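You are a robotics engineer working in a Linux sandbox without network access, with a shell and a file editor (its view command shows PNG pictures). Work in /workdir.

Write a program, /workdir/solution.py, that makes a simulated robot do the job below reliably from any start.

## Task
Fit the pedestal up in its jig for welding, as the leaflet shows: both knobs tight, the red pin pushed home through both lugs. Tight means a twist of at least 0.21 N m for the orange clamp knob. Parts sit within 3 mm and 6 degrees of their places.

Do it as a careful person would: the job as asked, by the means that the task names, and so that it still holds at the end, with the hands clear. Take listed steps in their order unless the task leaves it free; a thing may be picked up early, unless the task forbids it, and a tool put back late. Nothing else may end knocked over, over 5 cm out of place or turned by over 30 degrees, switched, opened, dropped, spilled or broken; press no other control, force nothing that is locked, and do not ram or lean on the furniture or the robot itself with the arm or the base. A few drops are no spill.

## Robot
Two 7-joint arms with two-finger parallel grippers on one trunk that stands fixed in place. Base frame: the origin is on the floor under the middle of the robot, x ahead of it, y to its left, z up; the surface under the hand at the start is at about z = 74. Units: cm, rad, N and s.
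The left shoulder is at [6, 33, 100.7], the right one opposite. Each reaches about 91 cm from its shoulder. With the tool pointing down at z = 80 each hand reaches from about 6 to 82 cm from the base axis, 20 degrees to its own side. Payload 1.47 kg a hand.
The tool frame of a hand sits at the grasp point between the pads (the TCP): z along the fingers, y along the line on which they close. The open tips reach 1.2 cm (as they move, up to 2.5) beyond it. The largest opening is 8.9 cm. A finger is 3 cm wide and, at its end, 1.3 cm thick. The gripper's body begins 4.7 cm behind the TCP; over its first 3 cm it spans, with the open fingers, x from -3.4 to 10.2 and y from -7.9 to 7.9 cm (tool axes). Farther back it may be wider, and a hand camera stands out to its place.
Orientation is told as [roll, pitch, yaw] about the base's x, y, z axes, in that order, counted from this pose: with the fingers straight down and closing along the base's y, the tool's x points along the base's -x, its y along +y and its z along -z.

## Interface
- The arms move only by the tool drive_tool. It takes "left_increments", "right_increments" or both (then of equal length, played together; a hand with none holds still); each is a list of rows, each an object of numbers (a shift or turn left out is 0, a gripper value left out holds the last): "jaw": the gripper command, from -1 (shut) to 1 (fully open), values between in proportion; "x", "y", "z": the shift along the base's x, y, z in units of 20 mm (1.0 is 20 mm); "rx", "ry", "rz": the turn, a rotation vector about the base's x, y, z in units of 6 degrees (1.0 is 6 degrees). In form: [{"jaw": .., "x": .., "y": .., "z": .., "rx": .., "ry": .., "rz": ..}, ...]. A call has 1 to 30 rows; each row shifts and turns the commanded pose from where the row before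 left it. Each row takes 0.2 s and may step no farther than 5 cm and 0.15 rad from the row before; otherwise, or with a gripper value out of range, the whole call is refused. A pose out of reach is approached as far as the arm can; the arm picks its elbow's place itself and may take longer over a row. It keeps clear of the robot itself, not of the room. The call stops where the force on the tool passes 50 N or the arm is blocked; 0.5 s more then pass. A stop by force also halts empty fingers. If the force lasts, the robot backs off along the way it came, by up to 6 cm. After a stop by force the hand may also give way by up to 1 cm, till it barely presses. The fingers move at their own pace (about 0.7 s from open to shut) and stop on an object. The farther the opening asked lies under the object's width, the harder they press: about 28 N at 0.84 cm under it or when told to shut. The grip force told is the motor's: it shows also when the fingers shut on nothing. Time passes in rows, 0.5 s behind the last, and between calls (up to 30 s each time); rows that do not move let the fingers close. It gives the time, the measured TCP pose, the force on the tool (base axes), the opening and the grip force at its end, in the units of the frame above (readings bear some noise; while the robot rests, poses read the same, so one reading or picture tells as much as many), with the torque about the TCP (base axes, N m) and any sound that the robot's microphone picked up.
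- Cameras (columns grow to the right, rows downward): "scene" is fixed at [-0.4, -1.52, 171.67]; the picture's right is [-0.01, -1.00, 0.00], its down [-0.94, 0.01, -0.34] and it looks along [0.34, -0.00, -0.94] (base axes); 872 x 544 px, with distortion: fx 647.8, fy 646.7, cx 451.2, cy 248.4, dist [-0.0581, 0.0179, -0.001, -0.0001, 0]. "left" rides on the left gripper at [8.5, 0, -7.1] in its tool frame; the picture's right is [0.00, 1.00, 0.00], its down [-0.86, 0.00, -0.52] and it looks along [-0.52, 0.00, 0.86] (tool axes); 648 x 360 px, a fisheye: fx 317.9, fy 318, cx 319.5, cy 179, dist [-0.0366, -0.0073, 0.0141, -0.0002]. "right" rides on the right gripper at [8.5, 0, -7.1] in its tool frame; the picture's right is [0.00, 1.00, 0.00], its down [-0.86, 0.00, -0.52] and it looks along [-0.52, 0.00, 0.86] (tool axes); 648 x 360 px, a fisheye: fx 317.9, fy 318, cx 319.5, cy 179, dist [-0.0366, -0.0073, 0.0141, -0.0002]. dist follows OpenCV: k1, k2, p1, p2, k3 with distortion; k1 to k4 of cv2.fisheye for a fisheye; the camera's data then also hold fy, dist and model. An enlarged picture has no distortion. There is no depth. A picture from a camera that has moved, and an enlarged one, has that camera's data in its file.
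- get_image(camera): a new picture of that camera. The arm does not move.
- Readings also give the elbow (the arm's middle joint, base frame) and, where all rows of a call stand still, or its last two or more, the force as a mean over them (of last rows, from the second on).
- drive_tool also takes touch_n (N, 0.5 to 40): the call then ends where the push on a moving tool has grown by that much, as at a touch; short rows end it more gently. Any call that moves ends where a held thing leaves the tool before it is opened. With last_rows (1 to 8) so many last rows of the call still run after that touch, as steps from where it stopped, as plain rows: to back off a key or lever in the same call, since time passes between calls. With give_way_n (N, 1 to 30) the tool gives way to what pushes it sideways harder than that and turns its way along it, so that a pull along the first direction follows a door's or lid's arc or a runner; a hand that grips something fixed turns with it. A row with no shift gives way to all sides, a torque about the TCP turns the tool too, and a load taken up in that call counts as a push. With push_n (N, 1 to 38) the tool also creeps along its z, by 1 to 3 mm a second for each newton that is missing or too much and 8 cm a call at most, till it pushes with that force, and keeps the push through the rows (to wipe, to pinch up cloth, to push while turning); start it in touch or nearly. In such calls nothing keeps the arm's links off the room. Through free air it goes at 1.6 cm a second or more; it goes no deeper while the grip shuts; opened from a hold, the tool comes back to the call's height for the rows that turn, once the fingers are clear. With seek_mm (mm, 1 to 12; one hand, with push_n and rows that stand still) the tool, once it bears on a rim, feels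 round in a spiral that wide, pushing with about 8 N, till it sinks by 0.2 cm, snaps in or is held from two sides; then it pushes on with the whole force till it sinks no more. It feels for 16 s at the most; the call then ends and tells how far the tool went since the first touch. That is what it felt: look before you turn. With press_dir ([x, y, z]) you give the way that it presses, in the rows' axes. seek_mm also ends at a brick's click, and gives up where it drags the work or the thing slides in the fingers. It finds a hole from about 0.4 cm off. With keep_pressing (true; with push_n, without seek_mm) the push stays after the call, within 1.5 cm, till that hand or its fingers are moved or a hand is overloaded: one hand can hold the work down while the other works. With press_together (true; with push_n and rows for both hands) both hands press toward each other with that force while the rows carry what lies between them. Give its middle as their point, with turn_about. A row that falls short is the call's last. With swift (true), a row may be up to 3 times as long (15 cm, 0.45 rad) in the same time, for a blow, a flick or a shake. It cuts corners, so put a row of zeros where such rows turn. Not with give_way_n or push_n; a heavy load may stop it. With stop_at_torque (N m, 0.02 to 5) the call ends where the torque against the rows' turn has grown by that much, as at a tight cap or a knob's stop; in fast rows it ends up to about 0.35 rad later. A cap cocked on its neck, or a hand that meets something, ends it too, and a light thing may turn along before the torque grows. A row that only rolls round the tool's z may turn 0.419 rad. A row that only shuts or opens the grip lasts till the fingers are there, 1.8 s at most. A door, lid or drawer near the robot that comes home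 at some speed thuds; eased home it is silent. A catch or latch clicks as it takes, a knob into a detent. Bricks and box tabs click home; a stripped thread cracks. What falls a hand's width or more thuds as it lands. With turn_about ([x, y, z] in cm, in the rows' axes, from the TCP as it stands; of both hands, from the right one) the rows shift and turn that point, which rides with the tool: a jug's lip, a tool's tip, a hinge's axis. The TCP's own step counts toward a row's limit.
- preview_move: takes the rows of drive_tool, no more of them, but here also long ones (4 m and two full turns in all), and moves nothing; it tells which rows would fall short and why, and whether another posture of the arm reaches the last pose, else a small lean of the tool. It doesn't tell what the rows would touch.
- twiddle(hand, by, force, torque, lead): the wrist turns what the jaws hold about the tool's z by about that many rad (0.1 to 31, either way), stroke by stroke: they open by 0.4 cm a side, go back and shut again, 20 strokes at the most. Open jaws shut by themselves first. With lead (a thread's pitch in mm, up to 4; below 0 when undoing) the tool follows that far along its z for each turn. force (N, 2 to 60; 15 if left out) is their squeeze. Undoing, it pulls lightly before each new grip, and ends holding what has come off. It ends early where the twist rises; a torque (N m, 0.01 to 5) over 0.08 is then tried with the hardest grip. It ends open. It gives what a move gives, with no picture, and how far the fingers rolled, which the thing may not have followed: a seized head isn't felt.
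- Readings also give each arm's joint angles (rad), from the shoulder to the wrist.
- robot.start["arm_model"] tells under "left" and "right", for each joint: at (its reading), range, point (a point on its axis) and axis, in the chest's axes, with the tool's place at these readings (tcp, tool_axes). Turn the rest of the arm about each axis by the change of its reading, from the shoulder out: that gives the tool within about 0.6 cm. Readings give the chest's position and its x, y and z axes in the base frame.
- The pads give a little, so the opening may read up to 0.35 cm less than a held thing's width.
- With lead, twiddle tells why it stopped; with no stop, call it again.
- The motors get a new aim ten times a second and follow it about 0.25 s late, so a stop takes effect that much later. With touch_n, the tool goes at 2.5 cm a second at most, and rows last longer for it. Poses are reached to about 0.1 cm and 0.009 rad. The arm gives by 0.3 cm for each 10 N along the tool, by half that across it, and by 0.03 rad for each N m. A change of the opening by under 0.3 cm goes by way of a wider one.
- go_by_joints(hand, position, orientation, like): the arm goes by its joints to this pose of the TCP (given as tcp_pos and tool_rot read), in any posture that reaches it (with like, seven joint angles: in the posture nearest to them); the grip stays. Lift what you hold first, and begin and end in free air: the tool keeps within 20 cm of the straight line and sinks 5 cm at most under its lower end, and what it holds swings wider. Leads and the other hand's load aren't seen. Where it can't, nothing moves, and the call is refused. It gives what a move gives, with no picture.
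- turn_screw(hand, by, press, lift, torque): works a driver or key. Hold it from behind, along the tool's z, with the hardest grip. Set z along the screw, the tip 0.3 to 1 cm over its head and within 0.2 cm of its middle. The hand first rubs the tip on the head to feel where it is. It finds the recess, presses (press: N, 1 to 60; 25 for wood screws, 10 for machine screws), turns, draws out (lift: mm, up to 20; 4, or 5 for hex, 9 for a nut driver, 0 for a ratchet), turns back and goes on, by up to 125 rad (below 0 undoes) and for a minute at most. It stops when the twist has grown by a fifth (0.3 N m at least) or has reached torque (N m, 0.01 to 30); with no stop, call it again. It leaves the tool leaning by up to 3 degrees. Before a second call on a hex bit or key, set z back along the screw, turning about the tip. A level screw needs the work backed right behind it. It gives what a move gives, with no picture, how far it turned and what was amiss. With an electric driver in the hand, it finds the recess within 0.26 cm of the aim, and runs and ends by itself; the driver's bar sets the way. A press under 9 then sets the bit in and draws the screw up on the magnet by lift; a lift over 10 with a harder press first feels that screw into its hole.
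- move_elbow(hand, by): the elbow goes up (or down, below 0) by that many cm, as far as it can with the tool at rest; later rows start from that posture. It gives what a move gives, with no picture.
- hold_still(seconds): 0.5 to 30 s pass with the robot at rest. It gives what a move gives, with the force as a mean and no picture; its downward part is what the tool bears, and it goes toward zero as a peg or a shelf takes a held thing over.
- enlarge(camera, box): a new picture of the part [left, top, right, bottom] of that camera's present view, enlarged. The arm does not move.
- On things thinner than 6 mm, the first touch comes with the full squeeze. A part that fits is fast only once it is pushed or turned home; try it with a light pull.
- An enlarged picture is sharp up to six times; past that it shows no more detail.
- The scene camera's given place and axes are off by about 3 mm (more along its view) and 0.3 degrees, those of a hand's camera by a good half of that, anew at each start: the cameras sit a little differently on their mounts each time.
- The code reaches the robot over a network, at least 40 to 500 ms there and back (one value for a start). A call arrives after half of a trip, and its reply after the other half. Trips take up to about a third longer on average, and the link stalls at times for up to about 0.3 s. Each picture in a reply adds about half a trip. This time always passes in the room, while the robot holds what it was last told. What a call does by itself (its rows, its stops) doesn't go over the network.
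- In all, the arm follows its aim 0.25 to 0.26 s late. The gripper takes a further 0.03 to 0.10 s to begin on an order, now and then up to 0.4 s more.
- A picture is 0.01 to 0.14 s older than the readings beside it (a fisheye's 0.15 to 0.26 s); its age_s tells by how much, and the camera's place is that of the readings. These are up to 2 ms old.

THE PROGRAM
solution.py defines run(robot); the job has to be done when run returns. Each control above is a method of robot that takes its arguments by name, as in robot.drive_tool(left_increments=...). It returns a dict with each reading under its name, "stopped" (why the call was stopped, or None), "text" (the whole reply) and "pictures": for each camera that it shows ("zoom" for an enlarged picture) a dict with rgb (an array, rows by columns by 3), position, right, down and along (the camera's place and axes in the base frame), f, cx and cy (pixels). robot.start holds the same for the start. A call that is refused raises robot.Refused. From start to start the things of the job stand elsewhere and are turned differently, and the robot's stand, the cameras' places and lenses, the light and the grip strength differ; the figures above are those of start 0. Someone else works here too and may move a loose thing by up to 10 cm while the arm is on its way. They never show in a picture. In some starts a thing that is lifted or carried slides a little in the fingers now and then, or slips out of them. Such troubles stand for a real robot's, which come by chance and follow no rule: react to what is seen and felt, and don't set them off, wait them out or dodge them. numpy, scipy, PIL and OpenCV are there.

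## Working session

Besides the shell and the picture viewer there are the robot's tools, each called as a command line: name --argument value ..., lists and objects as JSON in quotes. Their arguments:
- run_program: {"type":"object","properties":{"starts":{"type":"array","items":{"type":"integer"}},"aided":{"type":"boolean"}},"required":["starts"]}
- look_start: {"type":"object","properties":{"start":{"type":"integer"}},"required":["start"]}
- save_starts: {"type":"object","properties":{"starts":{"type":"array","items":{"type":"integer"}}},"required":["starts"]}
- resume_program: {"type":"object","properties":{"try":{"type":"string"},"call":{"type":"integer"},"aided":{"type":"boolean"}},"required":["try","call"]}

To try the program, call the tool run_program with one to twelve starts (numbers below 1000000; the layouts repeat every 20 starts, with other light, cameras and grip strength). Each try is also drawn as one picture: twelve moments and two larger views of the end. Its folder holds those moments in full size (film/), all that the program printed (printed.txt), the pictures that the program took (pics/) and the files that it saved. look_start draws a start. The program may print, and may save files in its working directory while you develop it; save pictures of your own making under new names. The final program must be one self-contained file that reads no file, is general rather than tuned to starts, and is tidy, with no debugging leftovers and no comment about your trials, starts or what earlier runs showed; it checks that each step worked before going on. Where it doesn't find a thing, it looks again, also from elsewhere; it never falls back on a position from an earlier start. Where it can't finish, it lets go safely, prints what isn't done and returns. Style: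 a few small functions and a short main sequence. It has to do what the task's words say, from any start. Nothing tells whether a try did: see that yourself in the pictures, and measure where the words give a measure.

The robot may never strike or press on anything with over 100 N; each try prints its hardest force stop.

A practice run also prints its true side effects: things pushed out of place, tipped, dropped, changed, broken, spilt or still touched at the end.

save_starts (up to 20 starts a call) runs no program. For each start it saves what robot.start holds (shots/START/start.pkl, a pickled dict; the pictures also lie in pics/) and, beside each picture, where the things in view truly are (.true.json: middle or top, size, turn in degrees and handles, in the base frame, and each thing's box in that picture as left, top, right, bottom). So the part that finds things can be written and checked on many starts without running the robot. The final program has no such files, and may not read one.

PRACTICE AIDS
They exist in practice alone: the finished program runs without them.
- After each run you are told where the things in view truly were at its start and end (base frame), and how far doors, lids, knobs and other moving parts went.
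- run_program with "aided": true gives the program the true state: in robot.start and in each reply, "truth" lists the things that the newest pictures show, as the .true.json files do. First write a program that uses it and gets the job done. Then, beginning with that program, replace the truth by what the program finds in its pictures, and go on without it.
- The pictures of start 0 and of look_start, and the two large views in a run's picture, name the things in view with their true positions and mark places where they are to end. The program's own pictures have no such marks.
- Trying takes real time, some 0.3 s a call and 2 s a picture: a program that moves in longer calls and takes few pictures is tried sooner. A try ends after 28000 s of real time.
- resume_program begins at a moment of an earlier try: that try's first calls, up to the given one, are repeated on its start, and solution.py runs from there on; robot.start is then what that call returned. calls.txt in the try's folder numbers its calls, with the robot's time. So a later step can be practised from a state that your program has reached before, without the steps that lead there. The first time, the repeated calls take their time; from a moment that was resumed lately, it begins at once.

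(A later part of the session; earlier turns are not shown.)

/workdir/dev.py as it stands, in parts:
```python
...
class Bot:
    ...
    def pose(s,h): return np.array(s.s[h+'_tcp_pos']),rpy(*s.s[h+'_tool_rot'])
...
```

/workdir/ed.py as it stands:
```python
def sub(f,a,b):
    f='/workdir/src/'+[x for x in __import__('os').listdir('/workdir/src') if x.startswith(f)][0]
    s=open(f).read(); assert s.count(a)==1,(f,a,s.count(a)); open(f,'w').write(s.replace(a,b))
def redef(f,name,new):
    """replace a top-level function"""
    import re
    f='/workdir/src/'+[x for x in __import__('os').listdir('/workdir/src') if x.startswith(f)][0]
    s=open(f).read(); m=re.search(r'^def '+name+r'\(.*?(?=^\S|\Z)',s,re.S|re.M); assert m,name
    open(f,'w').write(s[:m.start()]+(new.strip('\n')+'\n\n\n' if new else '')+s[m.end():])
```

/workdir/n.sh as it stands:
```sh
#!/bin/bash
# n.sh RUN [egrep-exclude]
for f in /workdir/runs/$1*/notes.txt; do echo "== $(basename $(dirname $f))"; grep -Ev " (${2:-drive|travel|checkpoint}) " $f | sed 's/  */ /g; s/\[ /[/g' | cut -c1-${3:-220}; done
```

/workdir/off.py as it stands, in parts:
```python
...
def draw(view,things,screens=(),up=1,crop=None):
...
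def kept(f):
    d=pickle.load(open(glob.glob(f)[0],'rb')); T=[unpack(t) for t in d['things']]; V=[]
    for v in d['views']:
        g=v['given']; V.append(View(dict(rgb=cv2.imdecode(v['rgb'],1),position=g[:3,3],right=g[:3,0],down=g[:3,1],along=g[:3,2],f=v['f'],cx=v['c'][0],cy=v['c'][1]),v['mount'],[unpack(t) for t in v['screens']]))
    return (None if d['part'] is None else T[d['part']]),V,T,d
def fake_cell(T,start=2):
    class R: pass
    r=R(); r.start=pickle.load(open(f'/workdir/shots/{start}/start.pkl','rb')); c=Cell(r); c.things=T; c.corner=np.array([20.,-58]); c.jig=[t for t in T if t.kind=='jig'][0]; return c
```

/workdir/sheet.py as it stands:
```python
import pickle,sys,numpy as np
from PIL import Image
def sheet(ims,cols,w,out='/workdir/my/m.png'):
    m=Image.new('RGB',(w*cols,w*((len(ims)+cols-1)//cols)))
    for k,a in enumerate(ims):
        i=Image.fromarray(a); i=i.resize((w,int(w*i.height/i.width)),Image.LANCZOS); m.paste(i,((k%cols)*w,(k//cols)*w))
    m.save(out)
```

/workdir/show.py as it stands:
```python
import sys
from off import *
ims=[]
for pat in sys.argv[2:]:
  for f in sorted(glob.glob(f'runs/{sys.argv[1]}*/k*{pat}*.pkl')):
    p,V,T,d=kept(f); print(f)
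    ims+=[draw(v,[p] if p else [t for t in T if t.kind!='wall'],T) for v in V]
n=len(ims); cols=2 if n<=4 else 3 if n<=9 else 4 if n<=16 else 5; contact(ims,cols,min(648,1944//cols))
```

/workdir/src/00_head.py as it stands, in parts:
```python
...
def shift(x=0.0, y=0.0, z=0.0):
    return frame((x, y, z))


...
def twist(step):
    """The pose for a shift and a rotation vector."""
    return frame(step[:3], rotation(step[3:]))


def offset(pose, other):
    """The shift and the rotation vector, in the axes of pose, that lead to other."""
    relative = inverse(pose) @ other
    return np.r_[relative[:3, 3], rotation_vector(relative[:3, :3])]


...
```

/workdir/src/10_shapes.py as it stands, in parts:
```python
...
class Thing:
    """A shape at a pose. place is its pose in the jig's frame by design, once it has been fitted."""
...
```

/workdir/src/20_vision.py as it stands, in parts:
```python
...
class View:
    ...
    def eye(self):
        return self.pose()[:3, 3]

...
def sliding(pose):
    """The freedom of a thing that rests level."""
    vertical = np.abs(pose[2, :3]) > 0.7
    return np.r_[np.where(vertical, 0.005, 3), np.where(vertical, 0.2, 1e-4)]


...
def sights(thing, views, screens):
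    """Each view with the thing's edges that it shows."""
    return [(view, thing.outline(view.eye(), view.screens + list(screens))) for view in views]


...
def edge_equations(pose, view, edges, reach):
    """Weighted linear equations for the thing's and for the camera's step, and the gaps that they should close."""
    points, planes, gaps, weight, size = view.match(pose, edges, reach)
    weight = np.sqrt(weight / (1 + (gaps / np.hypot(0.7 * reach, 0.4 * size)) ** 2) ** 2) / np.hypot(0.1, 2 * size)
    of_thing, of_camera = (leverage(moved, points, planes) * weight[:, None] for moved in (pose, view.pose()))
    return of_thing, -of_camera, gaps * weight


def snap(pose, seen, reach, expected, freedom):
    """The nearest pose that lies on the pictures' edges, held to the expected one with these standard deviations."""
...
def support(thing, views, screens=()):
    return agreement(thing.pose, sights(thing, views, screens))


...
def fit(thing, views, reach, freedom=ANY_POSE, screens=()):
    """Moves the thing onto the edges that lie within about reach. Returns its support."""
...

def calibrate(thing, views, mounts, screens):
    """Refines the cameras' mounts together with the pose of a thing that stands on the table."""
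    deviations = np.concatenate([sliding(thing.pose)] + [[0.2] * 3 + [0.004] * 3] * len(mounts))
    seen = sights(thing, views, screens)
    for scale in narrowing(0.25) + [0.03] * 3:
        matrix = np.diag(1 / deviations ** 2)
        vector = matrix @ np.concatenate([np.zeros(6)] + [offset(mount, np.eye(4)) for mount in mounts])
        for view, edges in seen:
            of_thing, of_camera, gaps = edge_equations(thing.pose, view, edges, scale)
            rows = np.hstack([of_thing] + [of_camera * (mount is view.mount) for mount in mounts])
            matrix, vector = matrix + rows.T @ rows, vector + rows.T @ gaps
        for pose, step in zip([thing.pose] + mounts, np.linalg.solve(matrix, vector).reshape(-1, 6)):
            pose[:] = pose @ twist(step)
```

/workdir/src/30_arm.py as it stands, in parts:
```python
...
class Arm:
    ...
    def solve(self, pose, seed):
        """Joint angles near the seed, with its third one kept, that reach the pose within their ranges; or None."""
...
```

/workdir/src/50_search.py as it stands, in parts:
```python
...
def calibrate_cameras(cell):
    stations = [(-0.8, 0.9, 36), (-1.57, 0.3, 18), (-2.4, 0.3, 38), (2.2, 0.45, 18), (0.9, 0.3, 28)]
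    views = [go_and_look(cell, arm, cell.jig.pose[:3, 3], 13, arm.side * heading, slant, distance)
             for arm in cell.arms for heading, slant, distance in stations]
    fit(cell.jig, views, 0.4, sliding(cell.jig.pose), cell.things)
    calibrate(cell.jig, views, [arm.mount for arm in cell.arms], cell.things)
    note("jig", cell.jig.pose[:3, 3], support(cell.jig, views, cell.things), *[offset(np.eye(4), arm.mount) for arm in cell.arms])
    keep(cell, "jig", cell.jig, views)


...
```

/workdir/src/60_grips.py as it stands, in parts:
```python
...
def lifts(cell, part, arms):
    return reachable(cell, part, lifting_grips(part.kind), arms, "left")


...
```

run_program --starts '[30,35,36,37]'

```text
start 30: the program ran to its end; ended at 1430 s after 732 calls; force stops 0; side effects: none; picture: runs/030_start30/film.png
truly, at the start (base frame, cm): long foot plate middle [33.8, 8.1, 75.6], turned -79.0 degrees; short top plate middle [47.1, -14.3, 75.7], turned -103.0 degrees; long web middle [57.5, 3.0, 77.5], turned -90.0 degrees; cross rib middle [57.5, -18.5, 76.9], turned -90.0 degrees; eye lug middle [57.5, -29.0, 76.8], turned -90.0 degrees; long web middle [57.5, -9.0, 77.5], turned -90.0 degrees; cross rib middle [57.5, -23.5, 76.9], turned -90.0 degrees; eye lug middle [57.5, -34.0, 76.8], turned -90.0 degrees; red gauge pin middle [45.4, -42.0, 76.4], turned 0.0 degrees; orange clamp knob middle [38.3, -35.2, 75.6], turned 65.0 degrees; orange clamp knob middle [33.1, -12.5, 75.6], turned -13.0 degrees; blue plug middle [44.3, 30.2, 74.8], turned 0.0 degrees; red plug middle [39.9, 30.8, 74.8], turned 0.0 degrees; white plug middle [35.5, 29.9, 74.8], turned 0.0 degrees; yellow plug middle [48.7, 32.2, 74.8], turned 0.0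 degrees; pedestal leaflet middle [76.0, -14.6, 87.3], turned -83.0 degrees
truly, at the end (base frame, cm): long foot plate middle [42.0, -18.0, 76.7], turned -90.0 degrees; short top plate middle [42.0, -17.9, 82.3], turned 90.0 degrees; long web middle [40.6, -17.9, 79.5], turned -90.0 degrees; cross rib middle [42.0, -14.5, 79.5], turned -90.0 degrees; eye lug middle [42.0, -20.2, 84.5], turned -90.0 degrees; long web middle [43.4, -17.9, 79.5], turned -90.0 degrees; cross rib middle [42.0, -21.3, 79.5], turned -90.0 degrees; eye lug middle [42.0, -15.6, 84.5], turned -90.0 degrees; red gauge pin middle [42.0, -18.5, 85.1], turned 0.0 degrees; orange clamp knob middle [42.0, -26.0, 78.6], turned -35.0 degrees; orange clamp knob middle [42.0, -10.0, 78.6], turned -156.0 degrees; red plug middle [39.9, 30.8, 74.8], turned 0.0 degrees; blue plug middle [44.3, 30.2, 74.8], turned 0.0 degrees; yellow plug middle [48.7, 32.2, 74.8], turned 0.0 degrees; white plug middle [35.5, 29.9, 74.8], turned 0.0 degrees; green plug middle [31.1, 32.8, 74.8], turned 0.0 degrees

start 35: the program ran to its end; ended at 1846 s after 801 calls; force stops 0; side effects: none; picture: runs/030_start35/film.png
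truly, at the start (base frame, cm): long foot plate middle [27.6, 17.1, 75.2], turned -91.0 degrees; short top plate middle [24.3, -0.6, 74.3], turned -91.0 degrees; long web middle [52.5, 18.0, 77.5], turned -90.0 degrees; cross rib middle [52.5, -3.5, 76.9], turned -90.0 degrees; eye lug middle [52.5, -14.0, 76.8], turned -90.0 degrees; long web middle [52.5, 6.0, 77.5], turned -90.0 degrees; cross rib middle [52.5, -8.5, 76.9], turned -90.0 degrees; eye lug middle [52.5, -19.0, 76.8], turned -90.0 degrees; red gauge pin middle [40.4, -27.0, 76.4], turned 0.0 degrees; orange clamp knob middle [27.4, -23.8, 75.6], turned -83.0 degrees; orange clamp knob middle [43.8, -6.7, 75.6], turned -165.0 degrees; pedestal leaflet middle [70.4, -13.8, 87.3], turned -90.0 degrees
truly, at the end (base frame, cm): long foot plate middle [37.0, -3.0, 76.7], turned -90.0 degrees; short top plate middle [37.0, -3.0, 82.3], turned -91.0 degrees; long web middle [35.6, -3.0, 79.5], turned -91.0 degrees; cross rib middle [37.0, 0.4, 79.5], turned -91.0 degrees; eye lug middle [52.5, -14.0, 76.8], turned -90.0 degrees; long web middle [38.4, -3.0, 79.5], turned -90.0 degrees; cross rib middle [37.0, -6.4, 79.5], turned -91.0 degrees; eye lug middle [52.5, -19.0, 76.8], turned -90.0 degrees; red gauge pin middle [40.4, -27.0, 76.4], turned 0.0 degrees; orange clamp knob middle [37.0, 5.0, 78.6], turned -107.0 degrees; orange clamp knob middle [37.0, -11.0, 78.6], turned 165.0 degrees; blue plug middle [39.3, 45.1, 74.8], turned 0.0 degrees; yellow plug middle [43.7, 47.1, 74.8], turned 0.0 degrees; red plug middle [34.9, 45.7, 74.8], turned 0.0 degrees; white plug middle [30.5, 44.8, 74.8], turned 0.0 degrees; green plug middle [26.1, 47.7, 74.8], turned 0.0 degrees
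Stopped: the web is not where it was. Not fitted: web, web, rib, rib, top plate, lug, lug, pin.

start 36: the program ran to its end; ended at 1689 s after 811 calls; force stops 0; side effects: none; picture: runs/030_start36/film.png
truly, at the start (base frame, cm): long foot plate middle [36.1, -17.3, 75.6], turned -15.0 degrees; short top plate middle [30.8, 15.8, 74.5], turned 0.0 degrees; long web middle [57.5, 3.0, 77.5], turned -90.0 degrees; cross rib middle [57.5, -18.5, 76.9], turned -90.0 degrees; eye lug middle [57.5, -29.0, 76.8], turned -90.0 degrees; long web middle [57.5, -9.0, 77.5], turned -90.0 degrees; cross rib middle [57.5, -23.5, 76.9], turned -90.0 degrees; eye lug middle [57.5, -34.0, 76.8], turned -90.0 degrees; red gauge pin middle [45.4, -42.0, 76.4], turned 0.0 degrees; orange clamp knob middle [35.0, -35.8, 75.6], turned 43.0 degrees; orange clamp knob middle [52.7, -43.1, 75.6], turned -113.0 degrees; pedestal leaflet middle [73.8, -11.3, 87.3], turned -86.0 degrees
truly, at the end (base frame, cm): long foot plate middle [42.0, -18.0, 76.7], turned 90.0 degrees; short top plate middle [42.0, -17.9, 82.3], turned -91.0 degrees; long web middle [40.6, -17.9, 79.5], turned -90.0 degrees; cross rib middle [42.1, -14.6, 79.5], turned -90.0 degrees; eye lug middle [42.0, -20.2, 84.5], turned -90.0 degrees; long web middle [43.4, -18.0, 79.5], turned -90.0 degrees; cross rib middle [42.0, -21.4, 79.5], turned -90.0 degrees; eye lug middle [42.1, -15.6, 84.5], turned -91.0 degrees; red gauge pin middle [45.4, -42.0, 76.4], turned 0.0 degrees; orange clamp knob middle [42.0, -26.0, 78.6], turned -118.0 degrees; orange clamp knob middle [42.0, -10.0, 78.6], turned 150.0 degrees; red plug middle [39.9, 30.7, 74.8], turned 0.0 degrees; blue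 plug middle [44.3, 30.1, 74.8], turned 0.0 degrees; yellow plug middle [48.7, 32.1, 74.8], turned 0.0 degrees; white plug middle [35.5, 29.8, 74.8], turned 0.0 degrees; green plug middle [31.1, 32.7, 74.8], turned 0.0 degrees
Stopped: there is no room to grasp the pin. Not fitted: pin.

start 37: the program ran to its end; ended at 1441 s after 623 calls; force stops 0; side effects: none; picture: runs/030_start37/film.png
truly, at the start (base frame, cm): long foot plate middle [33.8, 11.2, 75.6], turned -64.0 degrees; short top plate middle [51.1, 18.5, 75.1], turned -103.0 degrees; long web middle [57.5, 8.0, 77.5], turned -90.0 degrees; cross rib middle [57.5, -13.5, 76.9], turned -90.0 degrees; eye lug middle [57.5, -24.0, 76.8], turned -90.0 degrees; long web middle [57.5, -4.0, 77.5], turned -90.0 degrees; cross rib middle [57.5, -18.5, 76.9], turned -90.0 degrees; eye lug middle [57.5, -29.0, 76.8], turned -90.0 degrees; red gauge pin middle [45.4, -37.0, 76.4], turned 0.0 degrees; orange clamp knob middle [28.9, -14.7, 75.6], turned -23.0 degrees; orange clamp knob middle [37.2, -34.7, 75.6], turned 95.0 degrees; pedestal leaflet middle [78.1, -13.2, 87.3], turned -87.0 degrees
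truly, at the end (base frame, cm): long foot plate middle [42.0, -13.0, 76.7], turned 90.0 degrees; short top plate middle [42.0, -13.0, 82.3], turned 90.0 degrees; long web middle [40.6, -13.0, 79.5], turned -90.0 degrees; cross rib middle [42.0, -9.6, 79.5], turned -90.0 degrees; eye lug middle [42.0, -15.3, 84.5], turned -90.0 degrees; long web middle [43.4, -13.0, 79.5], turned -90.0 degrees; cross rib middle [42.0, -16.4, 79.5], turned -90.0 degrees; eye lug middle [42.0, -10.7, 84.5], turned -90.0 degrees; red gauge pin middle [42.0, -13.6, 85.1], turned 0.0 degrees; orange clamp knob middle [42.0, -5.0, 78.6], turned -123.0 degrees; orange clamp knob middle [42.0, -21.0, 78.6], turned 166.0 degrees; red plug middle [39.9, 35.7, 74.8], turned 0.0 degrees; blue plug middle [44.3, 35.1, 74.8], turned 0.0 degrees; yellow plug middle [48.7, 37.1, 74.8], turned 0.0 degrees; white plug middle [35.5, 34.8, 74.8], turned 0.0 degrees; green plug middle [31.1, 37.7, 74.8], turned 0.0 degrees
```

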